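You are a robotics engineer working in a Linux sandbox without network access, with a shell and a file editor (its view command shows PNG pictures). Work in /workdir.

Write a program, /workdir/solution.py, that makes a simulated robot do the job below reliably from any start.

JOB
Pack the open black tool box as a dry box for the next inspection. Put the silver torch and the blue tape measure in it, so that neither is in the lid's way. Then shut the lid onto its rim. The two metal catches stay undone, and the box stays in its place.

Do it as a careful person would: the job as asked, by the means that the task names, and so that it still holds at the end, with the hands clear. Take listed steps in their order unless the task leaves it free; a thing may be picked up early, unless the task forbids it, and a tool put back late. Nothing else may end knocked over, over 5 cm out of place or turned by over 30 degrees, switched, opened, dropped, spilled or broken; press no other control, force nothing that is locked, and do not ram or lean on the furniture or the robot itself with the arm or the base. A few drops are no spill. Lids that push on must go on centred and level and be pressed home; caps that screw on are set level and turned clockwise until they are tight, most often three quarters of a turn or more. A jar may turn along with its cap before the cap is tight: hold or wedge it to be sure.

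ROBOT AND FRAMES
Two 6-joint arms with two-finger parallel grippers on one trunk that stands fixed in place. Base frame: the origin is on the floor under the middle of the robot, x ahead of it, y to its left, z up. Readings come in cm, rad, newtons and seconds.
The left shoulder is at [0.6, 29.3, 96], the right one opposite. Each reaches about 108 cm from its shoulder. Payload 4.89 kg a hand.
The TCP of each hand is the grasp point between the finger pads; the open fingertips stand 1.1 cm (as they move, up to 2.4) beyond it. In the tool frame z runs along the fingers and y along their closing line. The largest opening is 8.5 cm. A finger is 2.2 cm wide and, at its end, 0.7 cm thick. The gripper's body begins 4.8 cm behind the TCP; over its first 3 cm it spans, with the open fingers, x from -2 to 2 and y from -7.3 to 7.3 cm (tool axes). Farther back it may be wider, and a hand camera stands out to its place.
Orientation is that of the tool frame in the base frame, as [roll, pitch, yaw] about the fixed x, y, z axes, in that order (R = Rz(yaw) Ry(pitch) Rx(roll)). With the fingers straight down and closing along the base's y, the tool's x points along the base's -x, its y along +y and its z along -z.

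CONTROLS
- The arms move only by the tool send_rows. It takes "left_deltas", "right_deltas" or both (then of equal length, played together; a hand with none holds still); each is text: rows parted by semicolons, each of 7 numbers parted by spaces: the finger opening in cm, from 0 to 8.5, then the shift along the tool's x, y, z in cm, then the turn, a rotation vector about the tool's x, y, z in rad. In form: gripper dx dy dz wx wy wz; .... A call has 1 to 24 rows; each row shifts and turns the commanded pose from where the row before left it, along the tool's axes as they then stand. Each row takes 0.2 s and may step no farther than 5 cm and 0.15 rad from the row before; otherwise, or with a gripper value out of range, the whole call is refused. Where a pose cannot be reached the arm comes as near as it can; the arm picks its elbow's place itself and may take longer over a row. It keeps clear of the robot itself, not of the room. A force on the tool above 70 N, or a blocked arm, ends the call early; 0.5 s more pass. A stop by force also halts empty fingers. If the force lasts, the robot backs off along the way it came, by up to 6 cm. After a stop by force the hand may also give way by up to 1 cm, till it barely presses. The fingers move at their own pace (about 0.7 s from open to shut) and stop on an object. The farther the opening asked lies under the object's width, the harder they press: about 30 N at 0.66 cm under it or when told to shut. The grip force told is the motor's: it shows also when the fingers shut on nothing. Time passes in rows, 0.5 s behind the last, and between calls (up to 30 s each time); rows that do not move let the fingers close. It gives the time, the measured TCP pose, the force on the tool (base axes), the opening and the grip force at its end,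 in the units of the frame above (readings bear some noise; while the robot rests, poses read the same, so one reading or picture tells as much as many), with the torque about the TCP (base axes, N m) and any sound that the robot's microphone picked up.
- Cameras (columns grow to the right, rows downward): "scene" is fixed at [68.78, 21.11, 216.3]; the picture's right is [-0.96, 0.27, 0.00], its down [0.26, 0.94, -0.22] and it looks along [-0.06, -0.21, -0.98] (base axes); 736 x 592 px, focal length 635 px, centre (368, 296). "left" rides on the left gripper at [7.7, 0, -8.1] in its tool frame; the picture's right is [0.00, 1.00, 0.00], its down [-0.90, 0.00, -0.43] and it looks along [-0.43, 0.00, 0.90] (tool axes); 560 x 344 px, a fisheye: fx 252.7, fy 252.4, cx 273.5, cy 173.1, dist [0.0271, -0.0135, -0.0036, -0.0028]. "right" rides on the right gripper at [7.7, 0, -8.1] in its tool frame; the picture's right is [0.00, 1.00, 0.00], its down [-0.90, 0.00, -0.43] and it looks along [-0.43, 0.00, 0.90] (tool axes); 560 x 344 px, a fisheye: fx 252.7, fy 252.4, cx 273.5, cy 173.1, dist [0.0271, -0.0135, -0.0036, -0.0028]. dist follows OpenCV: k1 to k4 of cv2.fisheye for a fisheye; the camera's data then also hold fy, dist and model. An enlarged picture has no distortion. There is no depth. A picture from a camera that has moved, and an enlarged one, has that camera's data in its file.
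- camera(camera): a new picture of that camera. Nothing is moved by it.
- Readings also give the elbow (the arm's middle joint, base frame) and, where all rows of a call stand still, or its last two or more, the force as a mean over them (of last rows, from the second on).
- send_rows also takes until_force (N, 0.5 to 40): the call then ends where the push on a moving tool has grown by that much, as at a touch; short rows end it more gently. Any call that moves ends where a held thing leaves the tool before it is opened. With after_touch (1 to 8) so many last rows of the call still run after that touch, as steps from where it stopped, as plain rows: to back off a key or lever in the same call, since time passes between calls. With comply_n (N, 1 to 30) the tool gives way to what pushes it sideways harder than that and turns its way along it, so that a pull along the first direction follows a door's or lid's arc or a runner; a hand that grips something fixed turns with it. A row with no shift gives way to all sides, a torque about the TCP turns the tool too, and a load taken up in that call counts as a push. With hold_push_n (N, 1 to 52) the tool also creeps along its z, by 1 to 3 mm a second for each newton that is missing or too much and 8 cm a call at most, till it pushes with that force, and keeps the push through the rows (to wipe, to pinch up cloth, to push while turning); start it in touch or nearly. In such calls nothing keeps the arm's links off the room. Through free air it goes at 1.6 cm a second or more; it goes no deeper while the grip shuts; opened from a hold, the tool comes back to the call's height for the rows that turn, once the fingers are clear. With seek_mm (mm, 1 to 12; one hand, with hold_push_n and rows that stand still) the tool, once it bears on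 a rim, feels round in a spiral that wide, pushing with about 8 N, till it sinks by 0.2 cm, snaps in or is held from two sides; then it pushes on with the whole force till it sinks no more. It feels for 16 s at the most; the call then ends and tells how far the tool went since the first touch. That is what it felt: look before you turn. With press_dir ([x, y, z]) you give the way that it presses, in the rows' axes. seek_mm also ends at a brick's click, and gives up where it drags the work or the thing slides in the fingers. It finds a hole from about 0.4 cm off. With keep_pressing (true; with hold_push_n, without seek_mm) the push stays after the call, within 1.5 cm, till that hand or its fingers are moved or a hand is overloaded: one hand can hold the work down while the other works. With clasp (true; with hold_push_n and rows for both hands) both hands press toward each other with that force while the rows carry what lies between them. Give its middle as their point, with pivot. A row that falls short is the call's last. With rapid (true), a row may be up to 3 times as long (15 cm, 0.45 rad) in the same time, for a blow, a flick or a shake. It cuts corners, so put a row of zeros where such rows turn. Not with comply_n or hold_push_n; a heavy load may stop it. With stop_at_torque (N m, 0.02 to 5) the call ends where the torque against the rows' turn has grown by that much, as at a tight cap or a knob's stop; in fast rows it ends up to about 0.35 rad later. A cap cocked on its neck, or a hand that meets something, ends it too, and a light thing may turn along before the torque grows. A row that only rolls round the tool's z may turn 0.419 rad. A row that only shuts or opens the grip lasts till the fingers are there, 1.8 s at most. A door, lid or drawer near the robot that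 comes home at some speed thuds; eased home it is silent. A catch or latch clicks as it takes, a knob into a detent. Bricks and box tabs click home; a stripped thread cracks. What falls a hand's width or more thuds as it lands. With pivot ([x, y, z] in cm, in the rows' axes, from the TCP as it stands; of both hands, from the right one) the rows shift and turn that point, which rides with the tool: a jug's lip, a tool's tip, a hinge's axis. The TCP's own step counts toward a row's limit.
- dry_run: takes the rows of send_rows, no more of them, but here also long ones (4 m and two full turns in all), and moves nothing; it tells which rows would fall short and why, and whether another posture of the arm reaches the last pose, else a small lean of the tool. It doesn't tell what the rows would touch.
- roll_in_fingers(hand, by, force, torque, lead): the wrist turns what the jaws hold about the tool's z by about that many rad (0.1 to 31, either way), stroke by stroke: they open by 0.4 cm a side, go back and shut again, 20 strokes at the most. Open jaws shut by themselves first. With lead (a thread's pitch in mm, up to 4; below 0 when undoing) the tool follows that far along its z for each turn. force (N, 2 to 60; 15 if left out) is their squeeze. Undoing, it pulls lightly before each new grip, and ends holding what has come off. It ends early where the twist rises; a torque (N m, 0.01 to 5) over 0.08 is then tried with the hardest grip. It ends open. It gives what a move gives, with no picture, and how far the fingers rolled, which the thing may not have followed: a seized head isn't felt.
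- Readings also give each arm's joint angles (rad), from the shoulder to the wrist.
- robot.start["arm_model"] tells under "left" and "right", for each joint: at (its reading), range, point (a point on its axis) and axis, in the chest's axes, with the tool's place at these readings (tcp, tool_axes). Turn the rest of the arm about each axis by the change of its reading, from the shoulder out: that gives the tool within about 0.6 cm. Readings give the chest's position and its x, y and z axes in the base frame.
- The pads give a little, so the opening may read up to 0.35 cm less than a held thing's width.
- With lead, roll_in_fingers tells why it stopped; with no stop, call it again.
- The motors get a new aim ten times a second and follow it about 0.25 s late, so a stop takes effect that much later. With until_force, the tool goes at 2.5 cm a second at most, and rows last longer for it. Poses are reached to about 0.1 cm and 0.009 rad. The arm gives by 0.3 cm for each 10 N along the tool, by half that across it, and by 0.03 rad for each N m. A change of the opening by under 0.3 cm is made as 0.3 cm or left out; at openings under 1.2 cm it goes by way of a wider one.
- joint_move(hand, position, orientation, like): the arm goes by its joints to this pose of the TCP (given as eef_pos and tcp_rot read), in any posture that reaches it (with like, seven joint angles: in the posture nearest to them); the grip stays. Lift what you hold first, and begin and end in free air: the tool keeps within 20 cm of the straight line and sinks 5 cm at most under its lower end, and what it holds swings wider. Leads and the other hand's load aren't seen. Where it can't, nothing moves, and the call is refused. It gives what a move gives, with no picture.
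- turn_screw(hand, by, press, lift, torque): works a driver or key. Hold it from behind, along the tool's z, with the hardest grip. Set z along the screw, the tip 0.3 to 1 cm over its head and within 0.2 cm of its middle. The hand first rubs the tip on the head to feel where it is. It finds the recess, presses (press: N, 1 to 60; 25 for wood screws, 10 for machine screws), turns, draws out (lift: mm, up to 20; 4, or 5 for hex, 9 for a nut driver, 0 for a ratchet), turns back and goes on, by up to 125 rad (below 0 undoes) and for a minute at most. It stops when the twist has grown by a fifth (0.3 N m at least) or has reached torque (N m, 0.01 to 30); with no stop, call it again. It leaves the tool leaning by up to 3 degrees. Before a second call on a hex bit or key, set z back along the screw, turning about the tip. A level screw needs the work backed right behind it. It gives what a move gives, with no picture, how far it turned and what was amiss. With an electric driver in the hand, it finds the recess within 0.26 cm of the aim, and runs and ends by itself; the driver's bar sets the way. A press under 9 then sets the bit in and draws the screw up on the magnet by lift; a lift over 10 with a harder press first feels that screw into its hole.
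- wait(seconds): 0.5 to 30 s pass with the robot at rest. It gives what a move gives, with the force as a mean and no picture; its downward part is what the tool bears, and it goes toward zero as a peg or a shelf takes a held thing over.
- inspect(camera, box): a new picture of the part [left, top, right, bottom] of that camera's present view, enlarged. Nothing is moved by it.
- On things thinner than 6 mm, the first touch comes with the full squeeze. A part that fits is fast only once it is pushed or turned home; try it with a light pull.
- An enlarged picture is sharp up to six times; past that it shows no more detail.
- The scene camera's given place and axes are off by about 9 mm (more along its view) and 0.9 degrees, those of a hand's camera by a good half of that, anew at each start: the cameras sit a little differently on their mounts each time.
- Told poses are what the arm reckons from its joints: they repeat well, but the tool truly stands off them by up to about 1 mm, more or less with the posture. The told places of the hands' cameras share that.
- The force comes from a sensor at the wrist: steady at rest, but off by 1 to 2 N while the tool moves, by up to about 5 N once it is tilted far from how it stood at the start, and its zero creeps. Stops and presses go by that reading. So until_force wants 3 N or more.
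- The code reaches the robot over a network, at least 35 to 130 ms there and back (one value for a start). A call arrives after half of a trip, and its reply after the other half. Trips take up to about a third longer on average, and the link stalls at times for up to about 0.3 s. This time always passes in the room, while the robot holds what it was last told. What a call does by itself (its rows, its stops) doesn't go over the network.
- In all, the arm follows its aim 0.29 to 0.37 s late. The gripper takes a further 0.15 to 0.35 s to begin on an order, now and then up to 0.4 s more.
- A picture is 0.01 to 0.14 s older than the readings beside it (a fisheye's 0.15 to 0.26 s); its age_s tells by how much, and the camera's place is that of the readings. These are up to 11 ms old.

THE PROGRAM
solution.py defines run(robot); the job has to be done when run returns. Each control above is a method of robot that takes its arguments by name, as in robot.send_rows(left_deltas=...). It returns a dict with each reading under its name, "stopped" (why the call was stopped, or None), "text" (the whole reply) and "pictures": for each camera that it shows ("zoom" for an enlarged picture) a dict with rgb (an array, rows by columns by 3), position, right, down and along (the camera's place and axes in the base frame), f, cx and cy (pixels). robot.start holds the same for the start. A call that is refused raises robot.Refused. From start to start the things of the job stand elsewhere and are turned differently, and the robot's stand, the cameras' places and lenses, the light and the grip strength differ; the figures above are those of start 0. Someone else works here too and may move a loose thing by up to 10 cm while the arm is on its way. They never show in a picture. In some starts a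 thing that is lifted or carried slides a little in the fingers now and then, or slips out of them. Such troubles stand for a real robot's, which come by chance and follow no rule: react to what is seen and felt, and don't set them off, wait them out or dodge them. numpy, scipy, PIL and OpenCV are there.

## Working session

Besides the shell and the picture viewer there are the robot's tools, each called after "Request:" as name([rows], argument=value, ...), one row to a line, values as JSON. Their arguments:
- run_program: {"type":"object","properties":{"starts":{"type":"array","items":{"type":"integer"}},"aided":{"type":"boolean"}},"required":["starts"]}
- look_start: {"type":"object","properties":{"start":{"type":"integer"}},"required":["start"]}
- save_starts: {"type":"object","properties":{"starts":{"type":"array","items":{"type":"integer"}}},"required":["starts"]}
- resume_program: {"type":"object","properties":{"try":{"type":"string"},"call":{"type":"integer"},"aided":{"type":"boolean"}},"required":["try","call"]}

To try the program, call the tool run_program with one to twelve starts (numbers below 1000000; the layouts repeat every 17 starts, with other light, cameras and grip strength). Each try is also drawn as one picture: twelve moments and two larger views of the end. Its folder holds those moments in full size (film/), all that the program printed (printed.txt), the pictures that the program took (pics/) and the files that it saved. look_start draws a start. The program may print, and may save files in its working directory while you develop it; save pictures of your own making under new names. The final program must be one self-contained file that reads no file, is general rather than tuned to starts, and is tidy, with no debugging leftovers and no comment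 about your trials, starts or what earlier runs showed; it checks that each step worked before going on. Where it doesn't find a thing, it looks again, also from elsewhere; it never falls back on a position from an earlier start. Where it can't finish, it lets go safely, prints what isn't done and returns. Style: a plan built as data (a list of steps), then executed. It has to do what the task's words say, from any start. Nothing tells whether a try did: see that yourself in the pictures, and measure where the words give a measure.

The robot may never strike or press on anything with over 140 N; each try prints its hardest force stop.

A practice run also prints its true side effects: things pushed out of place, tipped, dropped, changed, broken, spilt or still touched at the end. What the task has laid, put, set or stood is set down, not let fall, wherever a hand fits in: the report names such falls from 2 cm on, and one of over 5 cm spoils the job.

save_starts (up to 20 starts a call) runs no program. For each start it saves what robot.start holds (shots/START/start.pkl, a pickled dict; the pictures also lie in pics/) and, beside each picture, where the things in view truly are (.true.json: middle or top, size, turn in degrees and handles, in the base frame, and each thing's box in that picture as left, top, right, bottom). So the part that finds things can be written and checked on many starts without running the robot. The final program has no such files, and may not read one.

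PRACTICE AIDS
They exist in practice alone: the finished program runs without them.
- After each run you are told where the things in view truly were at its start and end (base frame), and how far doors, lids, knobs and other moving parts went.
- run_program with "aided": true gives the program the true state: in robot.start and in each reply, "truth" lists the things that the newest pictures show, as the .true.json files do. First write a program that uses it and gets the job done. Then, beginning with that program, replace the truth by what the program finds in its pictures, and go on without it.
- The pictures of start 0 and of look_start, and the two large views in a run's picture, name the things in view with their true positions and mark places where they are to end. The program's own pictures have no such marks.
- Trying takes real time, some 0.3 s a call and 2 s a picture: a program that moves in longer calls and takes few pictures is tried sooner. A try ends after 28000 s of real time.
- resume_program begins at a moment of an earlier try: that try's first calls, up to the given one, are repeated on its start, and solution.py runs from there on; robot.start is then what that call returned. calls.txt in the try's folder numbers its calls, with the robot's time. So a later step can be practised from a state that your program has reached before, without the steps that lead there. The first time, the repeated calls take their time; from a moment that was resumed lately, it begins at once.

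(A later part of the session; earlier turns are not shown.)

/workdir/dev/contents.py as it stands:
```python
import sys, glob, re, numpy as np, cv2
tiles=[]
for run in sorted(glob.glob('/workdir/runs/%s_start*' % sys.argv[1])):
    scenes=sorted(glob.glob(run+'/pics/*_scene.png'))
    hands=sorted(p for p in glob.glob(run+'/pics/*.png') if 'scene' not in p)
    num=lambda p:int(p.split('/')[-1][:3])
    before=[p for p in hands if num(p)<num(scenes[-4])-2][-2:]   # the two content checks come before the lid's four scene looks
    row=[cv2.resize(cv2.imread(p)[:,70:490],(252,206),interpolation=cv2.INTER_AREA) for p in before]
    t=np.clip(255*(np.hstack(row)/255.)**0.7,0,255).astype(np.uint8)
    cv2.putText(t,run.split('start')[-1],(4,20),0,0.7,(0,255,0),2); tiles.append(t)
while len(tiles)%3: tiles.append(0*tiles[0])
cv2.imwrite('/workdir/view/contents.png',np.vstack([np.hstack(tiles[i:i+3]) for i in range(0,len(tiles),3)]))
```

View /workdir/view/contents.png

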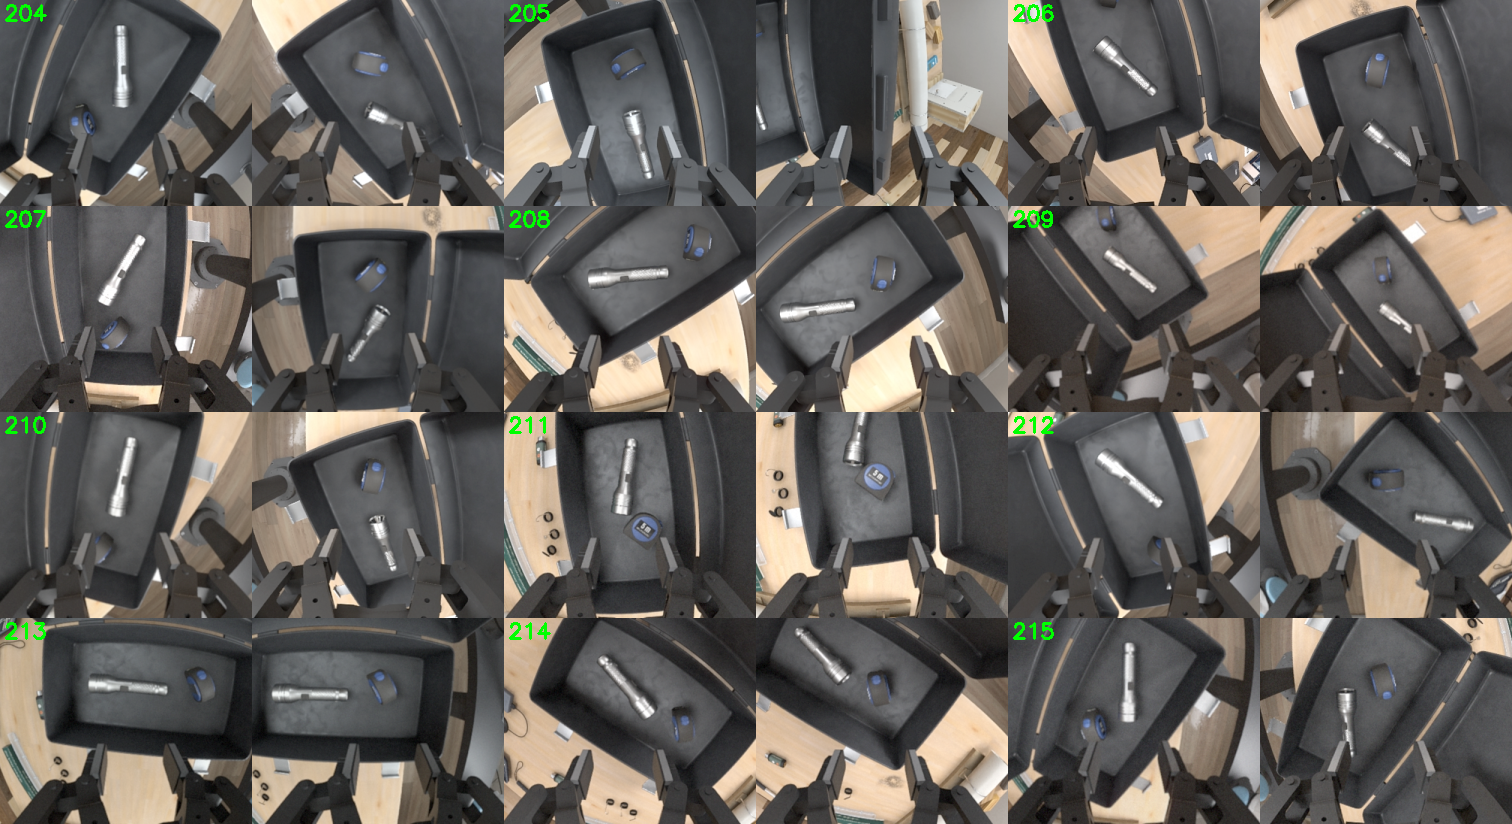

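Request:
run_program(starts=[216,217,218,219,220,224,226,227,230,236,242,247])

```text
start 216: the program ran to its end; ended at 290 s after 128 calls; force stops 0; side effects: none; picture: runs/031_start216/film.png
truly, at the start (base frame, cm): torch middle [64.3, -44.8, 95.2], turned 1.0 degrees; tool box middle [59.7, 7.3, 99.1], turned -86.0 degrees; tape measure middle [63.0, 37.2, 96.3], turned 118.0 degrees; tool box lid middle [77.6, 8.4, 114.8], turned to 105.0 degrees (shut 0.0, open 105.0); right tool box catch middle [47.4, -4.8, 101.4], turned to 90.0 degrees (shut 0.0, open 90.0); left tool box catch middle [45.9, 17.6, 101.4], turned to 90.0 degrees (shut 0.0, open 90.0)
truly, at the end (base frame, cm): tool box middle [59.7, 7.3, 99.1], turned -86.0 degrees; tool box lid middle [59.8, 7.3, 109.8], turned to -0.0 degrees (shut 0.0, open 105.0)
truly, parts that move: tool box lid turns from 0 (shut) to 105 (open) degrees: 105 at the start, -0 to 105 on the way, -0 at the end; right tool box catch turns from 0 (shut) to 90 (open) degrees: 90 at the start, 90 to 90 on the way, 90 at the end; left tool box catch turns from 0 (shut) to 90 (open) degrees: 90 at the start, 90 to 90 on the way, 90 at the end; kitchen scale tare button slides from 0 (shut) to 2 (open) mm: -0 at the start, -0 to -0 on the way, -0 at the end; camera box dust flap turns from 0 (shut) to 140 (open) degrees: 88.8 at the start, 88.8 to 88.8 on the way, 88.8 at the end; camera box inner flap turns from 0 (shut) to 150 (open) degrees: 93 at the start, 93 to 93 on the way, 93 at the end; camera box end flap turns from 0 (shut) to 160 (open) degrees: 90 at the start, 90 to 90 on the way, 90 at the end; case zip slides from 104 (shut) to 0 (open) mm: 0 at the start,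 0 to 0 on the way, 0 at the end
Done: find and measure the open box.
Done: find the torch and the tape measure.
Done: put the first of the two into the box.
Done: put the second into the box.
Done: see that both lie inside, under the rim.
Done: shut the lid onto its rim.
Done: take the hands clear.

start 217: the program ran to its end; ended at 410 s after 183 calls; force stops 0; side effects: none; picture: runs/031_start217/film.png
truly, at the start (base frame, cm): torch middle [63.7, -46.5, 95.2], turned 7.0 degrees; tool box middle [69.7, -1.3, 99.1], turned -96.0 degrees; tape measure middle [65.9, 26.7, 96.3], turned -69.0 degrees; tool box lid middle [87.6, -3.2, 114.8], turned to 105.0 degrees (shut 0.0, open 105.0); right tool box catch middle [55.5, -11.0, 101.4], turned to 90.0 degrees (shut 0.0, open 90.0)
truly, at the end (base frame, cm): tool box middle [69.7, -1.3, 99.1], turned -96.0 degrees; tool box lid middle [69.8, -1.3, 109.8], turned to -0.0 degrees (shut 0.0, open 105.0)
truly, parts that move: tool box lid turns from 0 (shut) to 105 (open) degrees: 105 at the start, -0 to 105 on the way, -0 at the end; right tool box catch turns from 0 (shut) to 90 (open) degrees: 90 at the start, 90 to 90 on the way, 90 at the end; left tool box catch turns from 0 (shut) to 90 (open) degrees: 90 at the start, 90 to 90 on the way, 90 at the end; kitchen scale tare button slides from 0 (shut) to 2 (open) mm: -0 at the start, -0 to -0 on the way, -0 at the end; recorder power button slides from 0 (shut) to 2 (open) mm: -0 at the start, -0 to -0 on the way, -0 at the end; record button slides from 0 (shut) to 2 (open) mm: -0 at the start, -0 to -0 on the way, -0 at the end; camera box inner flap turns from 0 (shut) to 150 (open) degrees: 93 at the start,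 93 to 93 on the way, 93 at the end; camera box dust flap turns from 0 (shut) to 140 (open) degrees: 88.8 at the start, 88.8 to 88.8 on the way, 88.8 at the end
Done: find and measure the open box.
Done: find the torch and the tape measure.
Done: put the first of the two into the box.
The torch has slipped out of the fingers.
The torch has slipped out of the fingers.
Done: put the second into the box.
Done: see that both lie inside, under the rim.
Done: shut the lid onto its rim.
Done: take the hands clear.

start 218: the program ran to its end; ended at 290 s after 121 calls; force stops 0; side effects: none; picture: runs/031_start218/film.png
truly, at the start (base frame, cm): torch middle [59.3, -40.4, 95.2], turned 178.0 degrees; tool box middle [70.3, 1.2, 99.1], turned -75.0 degrees; tape measure middle [53.6, 36.0, 96.3], turned -59.0 degrees; tool box lid middle [87.7, 5.8, 114.8], turned to 105.0 degrees (shut 0.0, open 105.0); left tool box catch middle [54.8, 8.7, 101.4], turned to 90.0 degrees (shut 0.0, open 90.0); right tool box catch middle [60.5, -13.0, 101.4], turned to 90.0 degrees (shut 0.0, open 90.0)
truly, at the end (base frame, cm): tool box middle [70.3, 1.2, 99.1], turned -75.0 degrees; tool box lid middle [70.4, 1.2, 109.8], turned to -0.0 degrees (shut 0.0, open 105.0)
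truly, parts that move: tool box lid turns from 0 (shut) to 105 (open) degrees: 105 at the start, -0 to 105 on the way, -0 at the end; left tool box catch turns from 0 (shut) to 90 (open) degrees: 90 at the start, 90 to 90 on the way, 90 at the end; right tool box catch turns from 0 (shut) to 90 (open) degrees: 90 at the start, 90 to 90 on the way, 90 at the end; kitchen scale tare button slides from 0 (shut) to 2 (open) mm: -0 at the start, -0 to -0 on the way, -0 at the end; recorder power button slides from 0 (shut) to 2 (open) mm: -0 at the start, -0 to -0 on the way, -0 at the end; camera box inner flap turns from 0 (shut) to 150 (open) degrees: 93 at the start, 93 to 93 on the way, 93 at the end; record button slides from 0 (shut) to 2 (open) mm: -0 at the start, -0 to -0 on the way, -0 at the end; camera box dust flap turns from 0 (shut) to 140 (open) degrees: 88.8 at the start, 88.8 to 88.8 on the way, 88.8 at the end
Done: find and measure the open box.
Done: find the torch and the tape measure.
Done: put the first of the two into the box.
Done: put the second into the box.
Done: see that both lie inside, under the rim.
Done: shut the lid onto its rim.
Done: take the hands clear.

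start 219: the program ran to its end; ended at 372 s after 168 calls; force stops 0; side effects: torch was dropped, not set down; torch was let fall 15 cm into its place; picture: runs/031_start219/film.png
truly, at the start (base frame, cm): torch middle [72.1, -25.3, 95.2], turned -171.0 degrees; tool box middle [75.3, 1.9, 99.1], turned -94.0 degrees; tape measure middle [59.2, 41.4, 96.3], turned 50.0 degrees; tool box lid middle [93.2, 0.8, 114.8], turned to 105.0 degrees (shut 0.0, open 105.0); right tool box catch middle [61.6, -8.5, 101.4], turned to 90.0 degrees (shut 0.0, open 90.0)
truly, at the end (base frame, cm): tool box middle [75.3, 1.9, 99.1], turned -94.0 degrees; tool box lid middle [75.4, 1.9, 109.8], turned to -0.0 degrees (shut 0.0, open 105.0)
truly, parts that move: tool box lid turns from 0 (shut) to 105 (open) degrees: 105 at the start, -0 to 105 on the way, -0 at the end; right tool box catch turns from 0 (shut) to 90 (open) degrees: 90 at the start, 90 to 90 on the way, 90 at the end; left tool box catch turns from 0 (shut) to 90 (open) degrees: 90 at the start, 90 to 90 on the way, 90 at the end; long carton flap turns from 0 (shut) to 150 (open) degrees: 104.9 at the start, 104.9 to 104.9 on the way, 104.9 at the end; kitchen scale tare button slides from 0 (shut) to 2 (open) mm: -0 at the start, -0 to -0 on the way, -0 at the end; stick tip section slides from 0 (shut) to 218 (open) mm: 0 at the start, 0 to 0 on the way, 0 at the end
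Done: find and measure the open box.
Done: find the torch and the tape measure.
Done: put the first of the two into the box.
The torch has slipped out of the fingers.
The torch has slipped out of the fingers.
Done: put the second into the box.
Done: see that both lie inside, under the rim.
Done: shut the lid onto its rim.
Done: take the hands clear.

start 220: the program ran to its end; ended at 558 s after 249 calls; force stops 0; side effects: none; picture: runs/031_start220/film.png
truly, at the start (base frame, cm): torch middle [72.7, -29.2, 95.2], turned 81.0 degrees; tool box middle [67.8, 2.9, 99.1], turned -7.0 degrees; tape measure middle [74.0, 29.6, 96.3], turned 139.0 degrees; tool box lid middle [70.0, 20.7, 114.8], turned to 105.0 degrees (shut 0.0, open 105.0); left tool box catch middle [55.0, -8.7, 101.4], turned to 90.0 degrees (shut 0.0, open 90.0)
truly, at the end (base frame, cm): tool box middle [67.8, 2.9, 99.1], turned -7.0 degrees; tool box lid middle [67.8, 3.0, 109.8], turned to -0.0 degrees (shut 0.0, open 105.0)
truly, parts that move: tool box lid turns from 0 (shut) to 105 (open) degrees: 105 at the start, -0 to 105 on the way, -0 at the end; left tool box catch turns from 0 (shut) to 90 (open) degrees: 90 at the start, 90 to 90 on the way, 90 at the end; right tool box catch turns from 0 (shut) to 90 (open) degrees: 90 at the start, 90 to 90 on the way, 90 at the end; kitchen scale tare button slides from 0 (shut) to 2 (open) mm: -0 at the start, -0 to -0 on the way, -0 at the end; camera box dust flap turns from 0 (shut) to 140 (open) degrees: 88.8 at the start, 88.8 to 88.8 on the way, 88.8 at the end; recorder power button slides from 0 (shut) to 2 (open) mm: -0 at the start, -0 to -0 on the way, -0 at the end; camera box inner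 flap turns from 0 (shut) to 150 (open) degrees: 93 at the start, 93 to 93 on the way, 93 at the end; camera box end flap turns from 0 (shut) to 160 (open) degrees: 90 at the start, 90 to 90 on the way, 90 at the end
Done: find and measure the open box.
Done: find the torch and the tape measure.
The torch has slipped out of the fingers.
Done: put the first of the two into the box.
The tape measure has slipped out of the fingers.
Done: put the second into the box.
Done: see that both lie inside, under the rim.
Done: shut the lid onto its rim.
Done: take the hands clear.

start 224: the program ran to its end; ended at 292 s after 123 calls; force stops 0; side effects: none; picture: runs/031_start224/film.png
truly, at the start (base frame, cm): torch middle [60.5, -24.3, 95.2], turned 19.0 degrees; tool box middle [67.6, 2.0, 99.1], turned -90.0 degrees; tape measure middle [74.3, 31.0, 96.3], turned -65.0 degrees; tool box lid middle [85.6, 2.0, 114.8], turned to 105.0 degrees (shut 0.0, open 105.0); right tool box catch middle [54.5, -9.2, 101.4], turned to 90.0 degrees (shut 0.0, open 90.0); left tool box catch middle [54.5, 13.2, 101.4], turned to 90.0 degrees (shut 0.0, open 90.0)
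truly, at the end (base frame, cm): tool box middle [67.6, 2.0, 99.1], turned -90.0 degrees; tool box lid middle [67.7, 2.0, 109.8], turned to -0.0 degrees (shut 0.0, open 105.0)
truly, parts that move: tool box lid turns from 0 (shut) to 105 (open) degrees: 105 at the start, -0 to 105 on the way, -0 at the end; right tool box catch turns from 0 (shut) to 90 (open) degrees: 90 at the start, 90 to 90 on the way, 90 at the end; left tool box catch turns from 0 (shut) to 90 (open) degrees: 90 at the start, 90 to 90 on the way, 90 at the end; kitchen scale tare button slides from 0 (shut) to 2 (open) mm: -0 at the start, -0 to -0 on the way, -0 at the end; long carton flap turns from 0 (shut) to 150 (open) degrees: 104.9 at the start, 104.9 to 104.9 on the way, 104.9 at the end; meter power button slides from 0 (shut) to 2 (open) mm: -0 at the start, -0 to -0 on the way, -0 at the end; camera power button slides from 0 (shut) to 2 (open) mm: -0 at the start, -0 to -0 on the way, -0 at the end
Done: find and measure the open box.
Done: find the torch and the tape measure.
Done: put the first of the two into the box.
Done: put the second into the box.
Done: see that both lie inside, under the rim.
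Done: shut the lid onto its rim.
Done: take the hands clear.

start 226: the program ran to its end; ended at 360 s after 147 calls; force stops 0; side effects: none; picture: runs/031_start226/film.png
truly, at the start (base frame, cm): torch middle [64.9, -26.5, 95.2], turned 17.0 degrees; tool box middle [70.0, -4.7, 99.1], turned 7.0 degrees; tape measure middle [74.7, 34.8, 96.3], turned -165.0 degrees; tool box lid middle [67.7, 13.1, 114.8], turned to 105.0 degrees (shut 0.0, open 105.0); left tool box catch middle [60.7, -19.1, 101.4], turned to 90.0 degrees (shut 0.0, open 90.0)
truly, at the end (base frame, cm): torch middle [64.0, -5.0, 95.6], turned 38.0 degrees; tool box middle [70.0, -4.7, 99.1], turned 7.0 degrees; tape measure middle [79.1, -3.0, 96.7], turned -172.0 degrees; tool box lid middle [70.0, -4.6, 109.8], turned to -0.0 degrees (shut 0.0, open 105.0)
truly, parts that move: tool box lid turns from 0 (shut) to 105 (open) degrees: 105 at the start, -0 to 105 on the way, -0 at the end; left tool box catch turns from 0 (shut) to 90 (open) degrees: 90 at the start, 90 to 90 on the way, 90 at the end; right tool box catch turns from 0 (shut) to 90 (open) degrees: 90 at the start, 90 to 90 on the way, 90 at the end; camera light button slides from 0 (shut) to 2 (open) mm: -0 at the start, -0 to -0 on the way, -0 at the end; long carton flap turns from 0 (shut) to 150 (open) degrees: 104.9 at the start, 104.9 to 104.9 on the way, 104.9 at the end; meter power button slides from 0 (shut) to 2 (open) mm: -0 at the start, -0 to -0 on the way, -0 at the end; kitchen scale tare button slides from 0 (shut) to 2 (open) mm: -0 at the start, -0 to -0 on the way, -0 at the end
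Done: find and measure the open box.
Done: find the torch and the tape measure.
Done: put the first of the two into the box.
Done: put the second into the box.
Done: see that both lie inside, under the rim.
Done: shut the lid onto its rim.
Done: take the hands clear.

start 227: the program ran to its end; ended at 295 s after 122 calls; force stops 0; side effects: none; picture: runs/031_start227/film.png
truly, at the start (base frame, cm): torch middle [72.9, -45.1, 95.2], turned 146.0 degrees; tool box middle [73.4, -1.1, 99.1], turned -73.0 degrees; tape measure middle [81.5, 28.2, 96.3], turned 5.0 degrees; tool box lid middle [90.5, 4.1, 114.8], turned to 105.0 degrees (shut 0.0, open 105.0); left tool box catch middle [57.5, 5.7, 101.4], turned to 90.0 degrees (shut 0.0, open 90.0)
truly, at the end (base frame, cm): tool box middle [73.4, -1.1, 99.1], turned -73.0 degrees; tool box lid middle [73.4, -1.1, 109.8], turned to -0.0 degrees (shut 0.0, open 105.0)
truly, parts that move: tool box lid turns from 0 (shut) to 105 (open) degrees: 105 at the start, -0 to 105 on the way, -0 at the end; left tool box catch turns from 0 (shut) to 90 (open) degrees: 90 at the start, 90 to 90 on the way, 90 at the end; right tool box catch turns from 0 (shut) to 90 (open) degrees: 90 at the start, 90 to 90 on the way, 90 at the end; kitchen scale tare button slides from 0 (shut) to 2 (open) mm: -0 at the start, -0 to -0 on the way, -0 at the end; recorder power button slides from 0 (shut) to 2 (open) mm: -0 at the start, -0 to -0 on the way, -0 at the end; record button slides from 0 (shut) to 2 (open) mm: -0 at the start, -0 to -0 on the way, -0 at the end; long carton flap turns from 0 (shut) to 150 (open) degrees: 104.9 at the start, 104.9 to 104.9 on the way, 104.9 at the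 end; meter power button slides from 0 (shut) to 2 (open) mm: -0 at the start, -0 to -0 on the way, -0 at the end
Done: find and measure the open box.
Done: find the torch and the tape measure.
Done: put the first of the two into the box.
Done: put the second into the box.
Done: see that both lie inside, under the rim.
Done: shut the lid onto its rim.
Done: take the hands clear.

start 230: the program ran to its end; ended at 394 s after 169 calls; force stops 0; side effects: none; picture: runs/031_start230/film.png
truly, at the start (base frame, cm): torch middle [59.9, -29.0, 95.2], turned 19.0 degrees; tool box middle [68.4, -7.6, 99.1], turned 177.0 degrees; tape measure middle [76.8, 16.7, 96.3], turned -58.0 degrees; tool box lid middle [67.4, -25.6, 114.8], turned to 105.0 degrees (shut 0.0, open 105.0)
truly, at the end (base frame, cm): torch middle [74.5, -8.6, 95.5], turned -171.0 degrees; tool box middle [68.4, -7.7, 99.1], turned 177.0 degrees; tape measure middle [59.2, -9.2, 96.7], turned -63.0 degrees; tool box lid middle [68.4, -7.7, 109.8], turned to -0.0 degrees (shut 0.0, open 105.0)
truly, parts that move: tool box lid turns from 0 (shut) to 105 (open) degrees: 105 at the start, 0 to 105 on the way, -0 at the end; right tool box catch turns from 0 (shut) to 90 (open) degrees: 90 at the start, 90 to 90 on the way, 90 at the end; left tool box catch turns from 0 (shut) to 90 (open) degrees: 90 at the start, 90 to 90 on the way, 90 at the end; kitchen scale tare button slides from 0 (shut) to 2 (open) mm: -0 at the start, -0 to -0 on the way, -0 at the end; recorder power button slides from 0 (shut) to 2 (open) mm: -0 at the start, -0 to -0 on the way, -0 at the end; camera power button slides from 0 (shut) to 2 (open) mm: -0 at the start, -0 to -0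 on the way, -0 at the end; camera light button slides from 0 (shut) to 2 (open) mm: -0 at the start, -0 to -0 on the way, -0 at the end; long carton flap turns from 0 (shut) to 150 (open) degrees: 104.9 at the start, 104.9 to 104.9 on the way, 104.9 at the end
Done: find and measure the open box.
Done: find the torch and the tape measure.
Done: put the first of the two into the box.
Done: put the second into the box.
Done: see that both lie inside, under the rim.
Done: shut the lid onto its rim.
Done: take the hands clear.

start 236: the program ran to its end; ended at 274 s after 118 calls; force stops 0; side effects: none; picture: runs/031_start236/film.png
truly, at the start (base frame, cm): torch middle [72.1, -25.3, 95.2], turned -171.0 degrees; tool box middle [75.3, 1.9, 99.1], turned -94.0 degrees; tape measure middle [59.2, 41.4, 96.3], turned 50.0 degrees; tool box lid middle [93.2, 0.8, 114.8], turned to 105.0 degrees (shut 0.0, open 105.0); right tool box catch middle [61.6, -8.5, 101.4], turned to 90.0 degrees (shut 0.0, open 90.0)
truly, at the end (base frame, cm): tool box middle [75.3, 1.9, 99.1], turned -94.0 degrees; tool box lid middle [75.4, 1.9, 109.8], turned to -0.0 degrees (shut 0.0, open 105.0)
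truly, parts that move: tool box lid turns from 0 (shut) to 105 (open) degrees: 105 at the start, -0 to 105 on the way, -0 at the end; right tool box catch turns from 0 (shut) to 90 (open) degrees: 90 at the start, 90 to 90 on the way, 90 at the end; left tool box catch turns from 0 (shut) to 90 (open) degrees: 90 at the start, 90 to 90 on the way, 90 at the end; long carton flap turns from 0 (shut) to 150 (open) degrees: 104.9 at the start, 104.9 to 104.9 on the way, 104.9 at the end; kitchen scale tare button slides from 0 (shut) to 2 (open) mm: -0 at the start, -0 to -0 on the way, -0 at the end; stick tip section slides from 0 (shut) to 218 (open) mm: 0 at the start, 0 to 0 on the way, 0 at the end
Done: find and measure the open box.
Done: find the torch and the tape measure.
Done: put the first of the two into the box.
Done: put the second into the box.
Done: see that both lie inside, under the rim.
Done: shut the lid onto its rim.
Done: take the hands clear.

start 242: the program ran to its end; ended at 441 s after 180 calls; force stops 0; side effects: none; picture: runs/031_start242/film.png
truly, at the start (base frame, cm): torch middle [74.2, -49.5, 95.2], turned 83.0 degrees; tool box middle [71.8, 7.4, 99.1], turned -174.0 degrees; tape measure middle [70.8, 31.2, 96.3], turned 19.0 degrees; tool box lid middle [73.6, -10.5, 114.8], turned to 105.0 degrees (shut 0.0, open 105.0)
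truly, at the end (base frame, cm): tool box middle [71.8, 7.4, 99.1], turned -174.0 degrees; tool box lid middle [71.8, 7.3, 109.8], turned to -0.0 degrees (shut 0.0, open 105.0)
truly, parts that move: tool box lid turns from 0 (shut) to 105 (open) degrees: 105 at the start, -0 to 105 on the way, -0 at the end; right tool box catch turns from 0 (shut) to 90 (open) degrees: 90 at the start, 90 to 90 on the way, 90 at the end; left tool box catch turns from 0 (shut) to 90 (open) degrees: 90 at the start, 90 to 90 on the way, 90 at the end; kitchen scale tare button slides from 0 (shut) to 2 (open) mm: -0 at the start, -0 to -0 on the way, -0 at the end; camera box dust flap turns from 0 (shut) to 140 (open) degrees: 88.8 at the start, 88.8 to 88.8 on the way, 88.8 at the end; camera box inner flap turns from 0 (shut) to 150 (open) degrees: 93 at the start, 93 to 93 on the way, 93 at the end; recorder power button slides from 0 (shut) to 2 (open) mm: -0 at the start, -0 to -0 on the way, -0 at the end; camera box end flap turns from 0 (shut) to 160 (open) degrees: 90 at the start, 90 to 90 on the way, 90 at the end
Done: find and measure the open box.
Done: find the torch and the tape measure.
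The tape measure has slipped out of the fingers.
Done: put the first of the two into the box.
Done: put the second into the box.
Done: see that both lie inside, under the rim.
Done: shut the lid onto its rim.
Done: take the hands clear.

start 247: the program ran to its end; ended at 336 s after 143 calls; force stops 0; side effects: none; picture: runs/031_start247/film.png
truly, at the start (base frame, cm): torch middle [59.9, -29.0, 95.2], turned 19.0 degrees; tool box middle [68.4, -7.6, 99.1], turned 177.0 degrees; tape measure middle [76.8, 16.7, 96.3], turned -58.0 degrees; tool box lid middle [67.4, -25.6, 114.8], turned to 105.0 degrees (shut 0.0, open 105.0)
truly, at the end (base frame, cm): torch middle [74.3, -8.5, 95.6], turned -4.0 degrees; tool box middle [68.4, -7.7, 99.1], turned 177.0 degrees; tape measure middle [59.1, -9.1, 96.7], turned -64.0 degrees; tool box lid middle [68.4, -7.8, 109.8], turned to -0.0 degrees (shut 0.0, open 105.0)
truly, parts that move: tool box lid turns from 0 (shut) to 105 (open) degrees: 105 at the start, -0 to 105 on the way, -0 at the end; right tool box catch turns from 0 (shut) to 90 (open) degrees: 90 at the start, 90 to 90 on the way, 90 at the end; left tool box catch turns from 0 (shut) to 90 (open) degrees: 90 at the start, 90 to 90 on the way, 90 at the end; kitchen scale tare button slides from 0 (shut) to 2 (open) mm: -0 at the start, -0 to -0 on the way, -0 at the end; recorder power button slides from 0 (shut) to 2 (open) mm: -0 at the start, -0 to -0 on the way, -0 at the end; camera box dust flap turns from 0 (shut) to 140 (open) degrees: 88.8 at the start, 88.8 to 88.8 on the way, 88.8 at the end; camera box inner flap turns from 0 (shut) to 150 (open) degrees: 93 at the start, 93 to 93 on the way,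 93 at the end; camera light button slides from 0 (shut) to 2 (open) mm: -0 at the start, -0 to -0 on the way, -0 at the end
Done: find and measure the open box.
Done: find the torch and the tape measure.
Done: put the first of the two into the box.
Done: put the second into the box.
Done: see that both lie inside, under the rim.
Done: shut the lid onto its rim.
Done: take the hands clear.
```

```bash
cd /workdir && python dev/contents.py 031; ls runs/031_start219/pics/*.png | xargs -n1 basename | tr '\n' ' '; python - <<'EOF'
import cv2,numpy as np,glob
f=sorted(glob.glob('/workdir/runs/031_start219/pics/*.png'))
f=[x for x in f if int(x.split('/')[-1][:3])>=88][:24]
t=[]
for x in f:
    i=cv2.imread(x); i=i[100:492,100:636] if 'scene' in x else i[:,50:510]
    i=np.clip(255*(cv2.resize(i,(276,206),interpolation=cv2.INTER_AREA)/255.)**.7,0,255).astype(np.uint8); cv2.putText(i,x.split('/')[-1][:-4],(4,18),0,.6,(0,255,0),2); t.append(i)
while len(t)%6: t.append(0*t[0])
cv2.imwrite('/workdir/view/a.png',np.vstack([np.hstack(t[i:i+6]) for i in range(0,len(t),6)]))
EOF
```

```text
000_left.png 000_right.png 000_scene.png 005_scene.png 010_left.png 016_left.png 020_left.png 026_right.png 031_right.png 036_right.png 040_right.png 044_right.png 049_left.png 053_left.png 058_left.png 062_left.png 068_left.png 071_scene.png 078_left.png 085_right.png 088_right.png 096_scene.png 098_scene.png 101_right.png 105_right.png 110_right.png 113_right.png 123_scene.png 125_scene.png 129_right.png 134_right.png 139_right.png 142_right.png 145_right.png 152_right.png 154_scene.png 161_right.png 164_right.png 168_left.png 172_left.png 174_scene.png 177_left.png 179_scene.png 189_left.png 191_scene.png 194_left.png 198_left.png 200_scene.png 
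```

View /workdir/view/a.png

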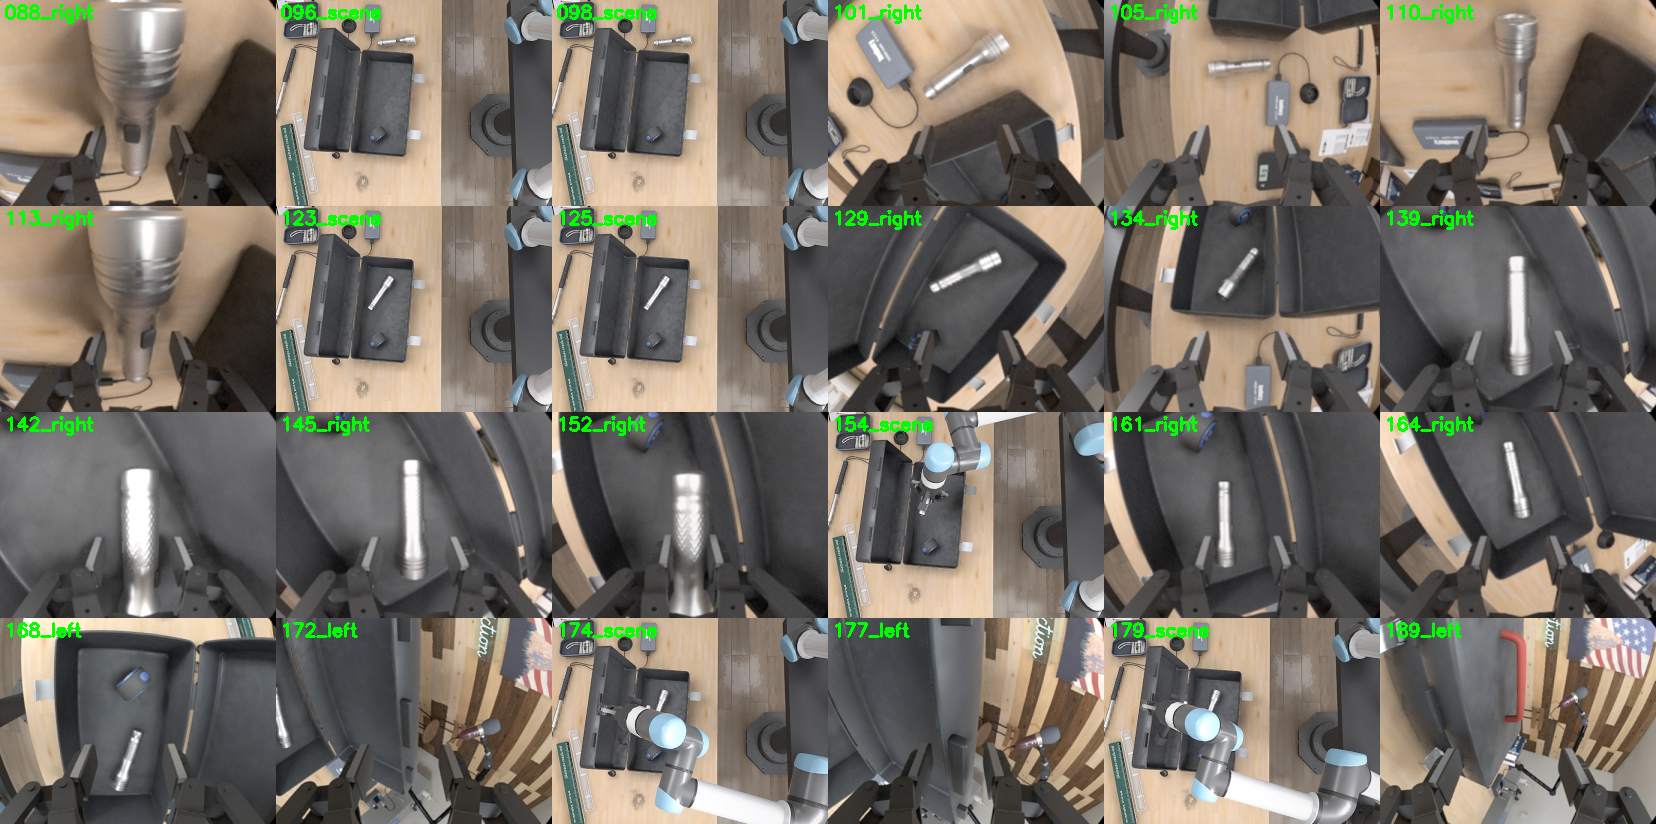

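```bash
cd /workdir && sed -n 70,135p runs/031_start219/calls.txt | tr '\n' ';'; echo; cat dev/fault_drop.py; cat dev/peek.py; ls runs/031_start219 runs/031_start219/film
```

```text
70 170.2 s send_rows;71 174.5 s send_rows;72 175.6 s wait;73 175.7 s camera;74 176.8 s wait;75 176.9 s camera;76 182.4 s send_rows;77 183.5 s wait;78 183.6 s camera;79 188.9 s send_rows;80 190.0 s wait;81 190.1 s camera;82 194.8 s send_rows;83 199.2 s send_rows;84 200.3 s wait;85 200.4 s camera;86 205.0 s send_rows;87 206.1 s wait;88 206.1 s camera;89 208.2 s send_rows;90 212.1 s send_rows;91 215.1 s send_rows;92 217.5 s send_rows;93 220.9 s send_rows;94 224.0 s send_rows;95 225.1 s wait;96 225.1 s camera;97 226.3 s wait;98 226.3 s camera;99 230.8 s send_rows;100 233.8 s send_rows;101 234.9 s wait;102 235.0 s camera;103 239.2 s send_rows;104 243.1 s send_rows;105 244.1 s wait;106 244.2 s camera;107 247.6 s send_rows;108 251.9 s send_rows;109 253.0 s wait;110 253.0 s camera;111 257.7 s send_rows;112 258.7 s wait;113 258.8 s camera;114 261.2 s send_rows;115 262.3 s wait;116 262.3 s camera;117 267.0 s send_rows;118 268.9 s send_rows;119 272.8 s send_rows;120 274.3 s send_rows;121 275.4 s wait;122 275.5 s camera;123 276.6 s wait;124 276.6 s camera;125 281.2 s send_rows;126 285.4 s send_rows;127 287.1 s send_rows;128 290.4 s send_rows;129 291.4 s wait;130 291.5 s camera;131 293.3 s send_rows;132 294.3 s wait;133 294.4 s camera;134 300.0 s send_rows;135 305.4 s send_rows;


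# ---- dev fault: each thing falls out of the fingers once above the box
_dropped = set()
_deliver = Job.deliver
_cur = [None]
def _deliver2(s, name, pick, drop):
    _cur[0] = name
    return _deliver(s, name, pick, drop)
Job.deliver = _deliver2
_set_down = Job.set_down
def _set_down2(s, drop):
    if _cur[0] not in _dropped and s.room.in_box(drop.rest[:3, 3]):
        _dropped.add(_cur[0])
        s.body.grip(drop.side, 8.5); s.body.grip(drop.side, 0); s.body.settle()
        _say('[fault] dropped', _cur[0])
        return False
    return _set_down(s, drop)
Job.set_down = _set_down2
_run0 = run
def run(robot):
    _dropped.clear(); _run0(robot)


def run(robot):
    r = robot.wait(seconds=0.5)
    for camera in ('scene', 'right'):
        for t in robot.camera(camera=camera).get('truth', []):
            if t['name'] in ('torch', 'tool box'): print(camera, t)
runs/031_start219:
calls.txt
film
film.png
pics
printed.txt
solution.py

runs/031_start219/film:
00_0s.png
01_22s.png
02_44s.png
03_70s.png
04_102s.png
05_126s.png
06_175s.png
07_199s.png
08_226s.png
09_277s.png
10_320s.png
11_372s.png
```

```bash
cd /workdir && cat > solution.py <<'EOF'
def run(robot):
    s = robot.start
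    print({k: s.get(k) for k in ('time_s', 'stopped', 'right_eef_pos', 'right_tcp_rot', 'right_grip_width', 'right_gripper_force', 'right_ft_force')})
    print([l for l in s.get('text', '').split('\n') if 'heard' in l])
    robot.wait(seconds=0.5)
    for camera in ('right',):
        for t in robot.camera(camera=camera).get('truth', []):
            if t['name'] == 'torch': print(t['centre'], t['yaw'], t['tilt'])
EOF
```

```text
(no output)
```

Request:
resume_program(try="031_start219", call=91, aided=true)

```text
start 219: the program ran to its end; ended at 216 s after 2 calls; force stops 0; side effects: torch was dropped, not set down; torch was let fall 17 cm into its place; picture: runs/032_start219/film.png
truly, at the start (base frame, cm): torch middle [72.1, -25.3, 95.2], turned -171.0 degrees; tool box middle [75.3, 1.9, 99.1], turned -94.0 degrees; tape measure middle [59.2, 41.4, 96.3], turned 50.0 degrees; tool box lid middle [93.2, 0.8, 114.8], turned to 105.0 degrees (shut 0.0, open 105.0); right tool box catch middle [61.6, -8.5, 101.4], turned to 90.0 degrees (shut 0.0, open 90.0)
truly, at the end (base frame, cm): torch middle [78.4, -6.0, 95.5], turned -126.0 degrees; tool box middle [75.3, 1.9, 99.1], turned -94.0 degrees; tape measure middle [78.5, 13.8, 96.7], turned 41.0 degrees; tool box lid middle [93.2, 0.8, 114.8], turned to 105.0 degrees (shut 0.0, open 105.0); right tool box catch middle [61.6, -8.5, 101.4], turned to 90.0 degrees (shut 0.0, open 90.0); left tool box catch middle [62.9, 13.9, 101.4], turned to 90.0 degrees (shut 0.0, open 90.0); inspection camera middle [97.0, -3.9, 94.3], turned -82.0 degrees; cradle lead middle [88.8, -24.5, 93.3]; cradle plug middle [83.0, -29.0, 94.1], turned 90.0 degrees; mirror tip middle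 [95.5, 22.5, 95.2], turned -113.0 degrees; power bank middle [83.0, -36.5, 94.1], turned 90.0 degrees; charging cradle middle [93.5, -33.5, 94.4], turned -90.0 degrees; wrist cord middle [110.4, -23.1, 93.2]; clear packing tray middle [108.3, 21.3, 93.7], turned -73.0 degrees
truly, parts that move: tool box lid turns from 0 (shut) to 105 (open) degrees: 105 at the start, 105 to 105 on the way, 105 at the end; right tool box catch turns from 0 (shut) to 90 (open) degrees: 90 at the start, 90 to 90 on the way, 90 at the end; left tool box catch turns from 0 (shut) to 90 (open) degrees: 90 at the start, 90 to 90 on the way, 90 at the end; long carton flap turns from 0 (shut) to 150 (open) degrees: 104.9 at the start, 104.9 to 104.9 on the way, 104.9 at the end; kitchen scale tare button slides from 0 (shut) to 2 (open) mm: -0 at the start, -0 to -0 on the way, -0 at the end
{'time_s': 215.1, 'stopped': 'stopped in row 12 (right hand): the held thing left the tool; the commanded pose is now the measured one', 'right_eef_pos': [76.34, -2.77, 113.67], 'right_tcp_rot': [2.96, 0.258, -2.201], 'right_grip_width': 0.0, 'right_gripper_force': 31.8, 'right_ft_force': [1.6, 0.0, 0.4]}
[]
[78.4, -6.0, 95.5] -126.0 36
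```

Request:
resume_program(try="031_start219", call=75, aided=true)

```text
start 219: the program ran to its end; ended at 178 s after 2 calls; force stops 0; side effects: torch was dropped, not set down; torch was let fall 15 cm into its place; picture: runs/033_start219/film.png
truly, at the start (base frame, cm): torch middle [72.1, -25.3, 95.2], turned -171.0 degrees; tool box middle [75.3, 1.9, 99.1], turned -94.0 degrees; tape measure middle [59.2, 41.4, 96.3], turned 50.0 degrees; tool box lid middle [93.2, 0.8, 114.8], turned to 105.0 degrees (shut 0.0, open 105.0); right tool box catch middle [61.6, -8.5, 101.4], turned to 90.0 degrees (shut 0.0, open 90.0)
truly, at the end (base frame, cm): torch middle [71.9, -26.2, 95.2], turned -172.0 degrees; tool box middle [75.3, 1.9, 99.1], turned -94.0 degrees; tape measure middle [78.5, 13.8, 96.7], turned 41.0 degrees; tool box lid middle [93.2, 0.8, 114.8], turned to 105.0 degrees (shut 0.0, open 105.0)
truly, parts that move: tool box lid turns from 0 (shut) to 105 (open) degrees: 105 at the start, 105 to 105 on the way, 105 at the end; right tool box catch turns from 0 (shut) to 90 (open) degrees: 90 at the start, 90 to 90 on the way, 90 at the end; left tool box catch turns from 0 (shut) to 90 (open) degrees: 90 at the start, 90 to 90 on the way, 90 at the end; long carton flap turns from 0 (shut) to 150 (open) degrees: 104.9 at the start, 104.9 to 104.9 on the way, 104.9 at the end; kitchen scale tare button slides from 0 (shut) to 2 (open) mm: -0 at the start, -0 to -0 on the way, -0 at the end
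{'time_s': 176.9, 'stopped': None, 'right_eef_pos': [28.04, -49.98, 129.97], 'right_tcp_rot': [-3.138, 0.002, -3.14], 'right_grip_width': 5.55, 'right_gripper_force': 0.0, 'right_ft_force': [0.2, 0.2, 0.3]}
[]
[71.9, -26.2, 95.2] -172.0 36
```

Request:
resume_program(try="031_start219", call=128, aided=true)

```text
start 219: the program ran to its end; ended at 292 s after 2 calls; force stops 0; side effects: torch was dropped, not set down; torch was let fall 15 cm into its place; picture: runs/034_start219/film.png
truly, at the start (base frame, cm): torch middle [72.1, -25.3, 95.2], turned -171.0 degrees; tool box middle [75.3, 1.9, 99.1], turned -94.0 degrees; tape measure middle [59.2, 41.4, 96.3], turned 50.0 degrees; tool box lid middle [93.2, 0.8, 114.8], turned to 105.0 degrees (shut 0.0, open 105.0); right tool box catch middle [61.6, -8.5, 101.4], turned to 90.0 degrees (shut 0.0, open 90.0)
truly, at the end (base frame, cm): torch middle [77.5, -4.3, 95.5], turned -111.0 degrees; tool box middle [75.3, 1.9, 99.1], turned -94.0 degrees; tape measure middle [78.5, 13.8, 96.7], turned 41.0 degrees; tool box lid middle [93.2, 0.8, 114.8], turned to 105.0 degrees (shut 0.0, open 105.0); right tool box catch middle [61.6, -8.5, 101.4], turned to 90.0 degrees (shut 0.0, open 90.0); left tool box catch middle [62.9, 13.9, 101.4], turned to 90.0 degrees (shut 0.0, open 90.0); cradle lead middle [88.8, -24.5, 93.3]; cradle plug middle [83.0, -29.0, 94.1], turned 90.0 degrees; mirror tip middle [95.5, 22.5, 95.2], turned -113.0 degrees; power bank middle [83.0, -36.5, 94.1], turned 90.0 degrees; charging cradle middle [93.5, -33.5, 94.4], turned -90.0 degrees; wrist cord middle [110.4, -23.1, 93.2]; clear packing tray middle [108.3, 21.3, 93.7], turned -73.0 degrees
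truly, parts that move: tool box lid turns from 0 (shut) to 105 (open) degrees: 105 at the start, 105 to 105 on the way, 105 at the end; right tool box catch turns from 0 (shut) to 90 (open) degrees: 90 at the start, 90 to 90 on the way, 90 at the end; left tool box catch turns from 0 (shut) to 90 (open) degrees: 90 at the start, 90 to 90 on the way, 90 at the end; kitchen scale tare button slides from 0 (shut) to 2 (open) mm: -0 at the start, -0 to -0 on the way, -0 at the end; stick tip section slides from 0 (shut) to 218 (open) mm: 0 at the start, 0 to 0 on the way, 0 at the end
{'time_s': 290.4, 'stopped': None, 'right_eef_pos': [77.48, -2.67, 113.67], 'right_tcp_rot': [2.964, -0.258, 1.293], 'right_grip_width': 4.83, 'right_gripper_force': 0.0, 'right_ft_force': [1.6, 0.4, -0.5]}
[]
[77.5, -4.3, 95.5] -111.0 36
```

```bash
cd /workdir && sed -n 58,71p runs/031_start219/calls.txt | tr '\n' ';'
```

```text
58 140.3 s wait;59 140.4 s camera;60 146.8 s send_rows;61 151.3 s send_rows;62 155.7 s send_rows;63 156.8 s wait;64 156.8 s camera;65 161.5 s send_rows;66 162.6 s wait;67 162.7 s camera;68 164.7 s send_rows;69 168.3 s send_rows;70 170.2 s send_rows;71 174.5 s send_rows;
```

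Request:
resume_program(try="031_start219", call=68, aided=true)

```text
start 219: the program ran to its end; ended at 166 s after 2 calls; force stops 0; side effects: torch is still touched; picture: runs/035_start219/film.png
truly, at the start (base frame, cm): torch middle [72.1, -25.3, 95.2], turned -171.0 degrees; tool box middle [75.3, 1.9, 99.1], turned -94.0 degrees; tape measure middle [59.2, 41.4, 96.3], turned 50.0 degrees; tool box lid middle [93.2, 0.8, 114.8], turned to 105.0 degrees (shut 0.0, open 105.0); right tool box catch middle [61.6, -8.5, 101.4], turned to 90.0 degrees (shut 0.0, open 90.0)
truly, at the end (base frame, cm): torch middle [72.1, -25.1, 95.2], turned -170.0 degrees; tool box middle [75.3, 1.9, 99.1], turned -94.0 degrees; tape measure middle [78.5, 13.8, 96.7], turned 41.0 degrees; tool box lid middle [93.2, 0.8, 114.8], turned to 105.0 degrees (shut 0.0, open 105.0); cradle plug middle [83.0, -29.0, 94.1], turned 90.0 degrees; power bank middle [83.0, -36.5, 94.1], turned 90.0 degrees; cradle lead middle [88.8, -24.5, 93.3]; right tool box catch middle [61.6, -8.5, 101.4], turned to 90.0 degrees (shut 0.0, open 90.0); charging cradle middle [93.5, -33.5, 94.4], turned -90.0 degrees; kitchen scale middle [86.5, -58.5, 93.9], turned -90.0 degrees; small white plug middle [109.6, -32.1, 94.4], turned -85.0 degrees; wrist cord middle [110.4, -23.1, 93.2]; quick start card middle [110.4, -31.0, 94.3], turned -85.0 degrees; lid pocket cord middle [110.5, -31.0, 95.0]; big white plug middle [110.1, -33.6, 94.1], turned -85.0 degrees; lid pocket cord middle [111.8, -30.9, 95.0]
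truly, parts that move: tool box lid turns from 0 (shut) to 105 (open) degrees: 105 at the start, 105 to 105 on the way, 105 at the end; right tool box catch turns from 0 (shut) to 90 (open) degrees: 90 at the start, 90 to 90 on the way, 90 at the end; left tool box catch turns from 0 (shut) to 90 (open) degrees: 90 at the start, 90 to 90 on the way, 90 at the end; long carton flap turns from 0 (shut) to 150 (open) degrees: 104.9 at the start, 104.9 to 104.9 on the way, 104.9 at the end; kitchen scale tare button slides from 0 (shut) to 2 (open) mm: -0 at the start, -0 to -0 on the way, -0 at the end
{'time_s': 164.7, 'stopped': None, 'right_eef_pos': [73.59, -25.01, 96.38], 'right_tcp_rot': [2.964, 0.258, -3.03], 'right_grip_width': 2.91, 'right_gripper_force': 44.1, 'right_ft_force': [2.0, 0.2, 1.0]}
[]
[72.1, -25.1, 95.2] -170.0 1
```

Request:
resume_program(try="031_start219", call=69, aided=true)

```text
start 219: the program ran to its end; ended at 170 s after 2 calls; force stops 0; side effects: torch is still touched; picture: runs/036_start219/film.png
truly, at the start (base frame, cm): torch middle [72.1, -25.3, 95.2], turned -171.0 degrees; tool box middle [75.3, 1.9, 99.1], turned -94.0 degrees; tape measure middle [59.2, 41.4, 96.3], turned 50.0 degrees; tool box lid middle [93.2, 0.8, 114.8], turned to 105.0 degrees (shut 0.0, open 105.0); right tool box catch middle [61.6, -8.5, 101.4], turned to 90.0 degrees (shut 0.0, open 90.0)
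truly, at the end (base frame, cm): torch middle [69.9, -26.9, 112.5], turned -171.0 degrees; tool box middle [75.3, 1.9, 99.1], turned -94.0 degrees; tape measure middle [78.5, 13.8, 96.7], turned 41.0 degrees; tool box lid middle [93.2, 0.8, 114.8], turned to 105.0 degrees (shut 0.0, open 105.0); cradle plug middle [83.0, -29.0, 94.1], turned 90.0 degrees; right tool box catch middle [61.6, -8.5, 101.4], turned to 90.0 degrees (shut 0.0, open 90.0); power bank middle [83.0, -36.5, 94.1], turned 90.0 degrees; cradle lead middle [88.8, -24.5, 93.3]; charging cradle middle [93.5, -33.5, 94.4], turned -90.0 degrees; kitchen scale middle [86.5, -58.5, 93.9], turned -90.0 degrees; kitchen scale tare button middle [79.6, -63.4, 94.9], slid to -0.0 (shut 0.0, open 0.2); small white plug middle [109.6, -32.1, 94.4], turned -85.0 degrees; left tool box catch middle [62.9, 13.9, 101.4], turned to 90.0 degrees (shut 0.0, open 90.0); lid pocket cord middle [110.5, -31.0, 95.0]; quick start card middle [110.4, -31.0, 94.3], turned -85.0 degrees; big white plug middle [110.1, -33.6, 94.1], turned -85.0 degrees
truly, parts that move: tool box lid turns from 0 (shut) to 105 (open) degrees: 105 at the start, 105 to 105 on the way, 105 at the end; right tool box catch turns from 0 (shut) to 90 (open) degrees: 90 at the start, 90 to 90 on the way, 90 at the end; kitchen scale tare button slides from 0 (shut) to 2 (open) mm: -0 at the start, -0 to -0 on the way, -0 at the end; left tool box catch turns from 0 (shut) to 90 (open) degrees: 90 at the start, 90 to 90 on the way, 90 at the end
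{'time_s': 168.6, 'stopped': None, 'right_eef_pos': [71.48, -26.85, 113.62], 'right_tcp_rot': [2.964, 0.258, -3.03], 'right_grip_width': 2.91, 'right_gripper_force': 43.9, 'right_ft_force': [1.2, 0.1, -2.4]}
[]
[69.9, -26.9, 112.5] -171.0 1
```

Request:
resume_program(try="031_start219", call=70, aided=true)

```text
start 219: the program ran to its end; ended at 171 s after 2 calls; force stops 0; side effects: torch was dropped, not set down; torch was let fall 18 cm into its place; picture: runs/037_start219/film.png
truly, at the start (base frame, cm): torch middle [72.1, -25.3, 95.2], turned -171.0 degrees; tool box middle [75.3, 1.9, 99.1], turned -94.0 degrees; tape measure middle [59.2, 41.4, 96.3], turned 50.0 degrees; tool box lid middle [93.2, 0.8, 114.8], turned to 105.0 degrees (shut 0.0, open 105.0); right tool box catch middle [61.6, -8.5, 101.4], turned to 90.0 degrees (shut 0.0, open 90.0)
truly, at the end (base frame, cm): torch middle [71.7, -24.4, 94.8], turned -170.0 degrees; tool box middle [75.3, 1.9, 99.1], turned -94.0 degrees; tape measure middle [78.5, 13.8, 96.7], turned 41.0 degrees; tool box lid middle [93.2, 0.8, 114.8], turned to 105.0 degrees (shut 0.0, open 105.0); cradle plug middle [83.0, -29.0, 94.1], turned 90.0 degrees; right tool box catch middle [61.6, -8.5, 101.4], turned to 90.0 degrees (shut 0.0, open 90.0); power bank middle [83.0, -36.5, 94.1], turned 90.0 degrees; cradle lead middle [88.8, -24.5, 93.3]; charging cradle middle [93.5, -33.5, 94.4], turned -90.0 degrees; kitchen scale middle [86.5, -58.5, 93.9], turned -90.0 degrees; kitchen scale tare button middle [79.6, -63.4, 94.9], slid to -0.0 (shut 0.0, open 0.2); small white plug middle [109.6, -32.1, 94.4], turned -85.0 degrees; left tool box catch middle [62.9, 13.9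, 101.4], turned to 90.0 degrees (shut 0.0, open 90.0); lid pocket cord middle [110.5, -31.0, 95.0]; quick start card middle [110.4, -31.0, 94.3], turned -85.0 degrees; big white plug middle [110.1, -33.6, 94.1], turned -85.0 degrees
truly, parts that move: tool box lid turns from 0 (shut) to 105 (open) degrees: 105 at the start, 105 to 105 on the way, 105 at the end; right tool box catch turns from 0 (shut) to 90 (open) degrees: 90 at the start, 90 to 90 on the way, 90 at the end; kitchen scale tare button slides from 0 (shut) to 2 (open) mm: -0 at the start, -0 to -0 on the way, -0 at the end; left tool box catch turns from 0 (shut) to 90 (open) degrees: 90 at the start, 90 to 90 on the way, 90 at the end
{'time_s': 170.3, 'stopped': None, 'right_eef_pos': [71.47, -26.86, 113.61], 'right_tcp_rot': [2.964, 0.258, -3.03], 'right_grip_width': 5.64, 'right_gripper_force': 0.1, 'right_ft_force': [1.2, -0.3, -0.1]}
[]
[71.7, -24.4, 94.8] -170.0 108
```

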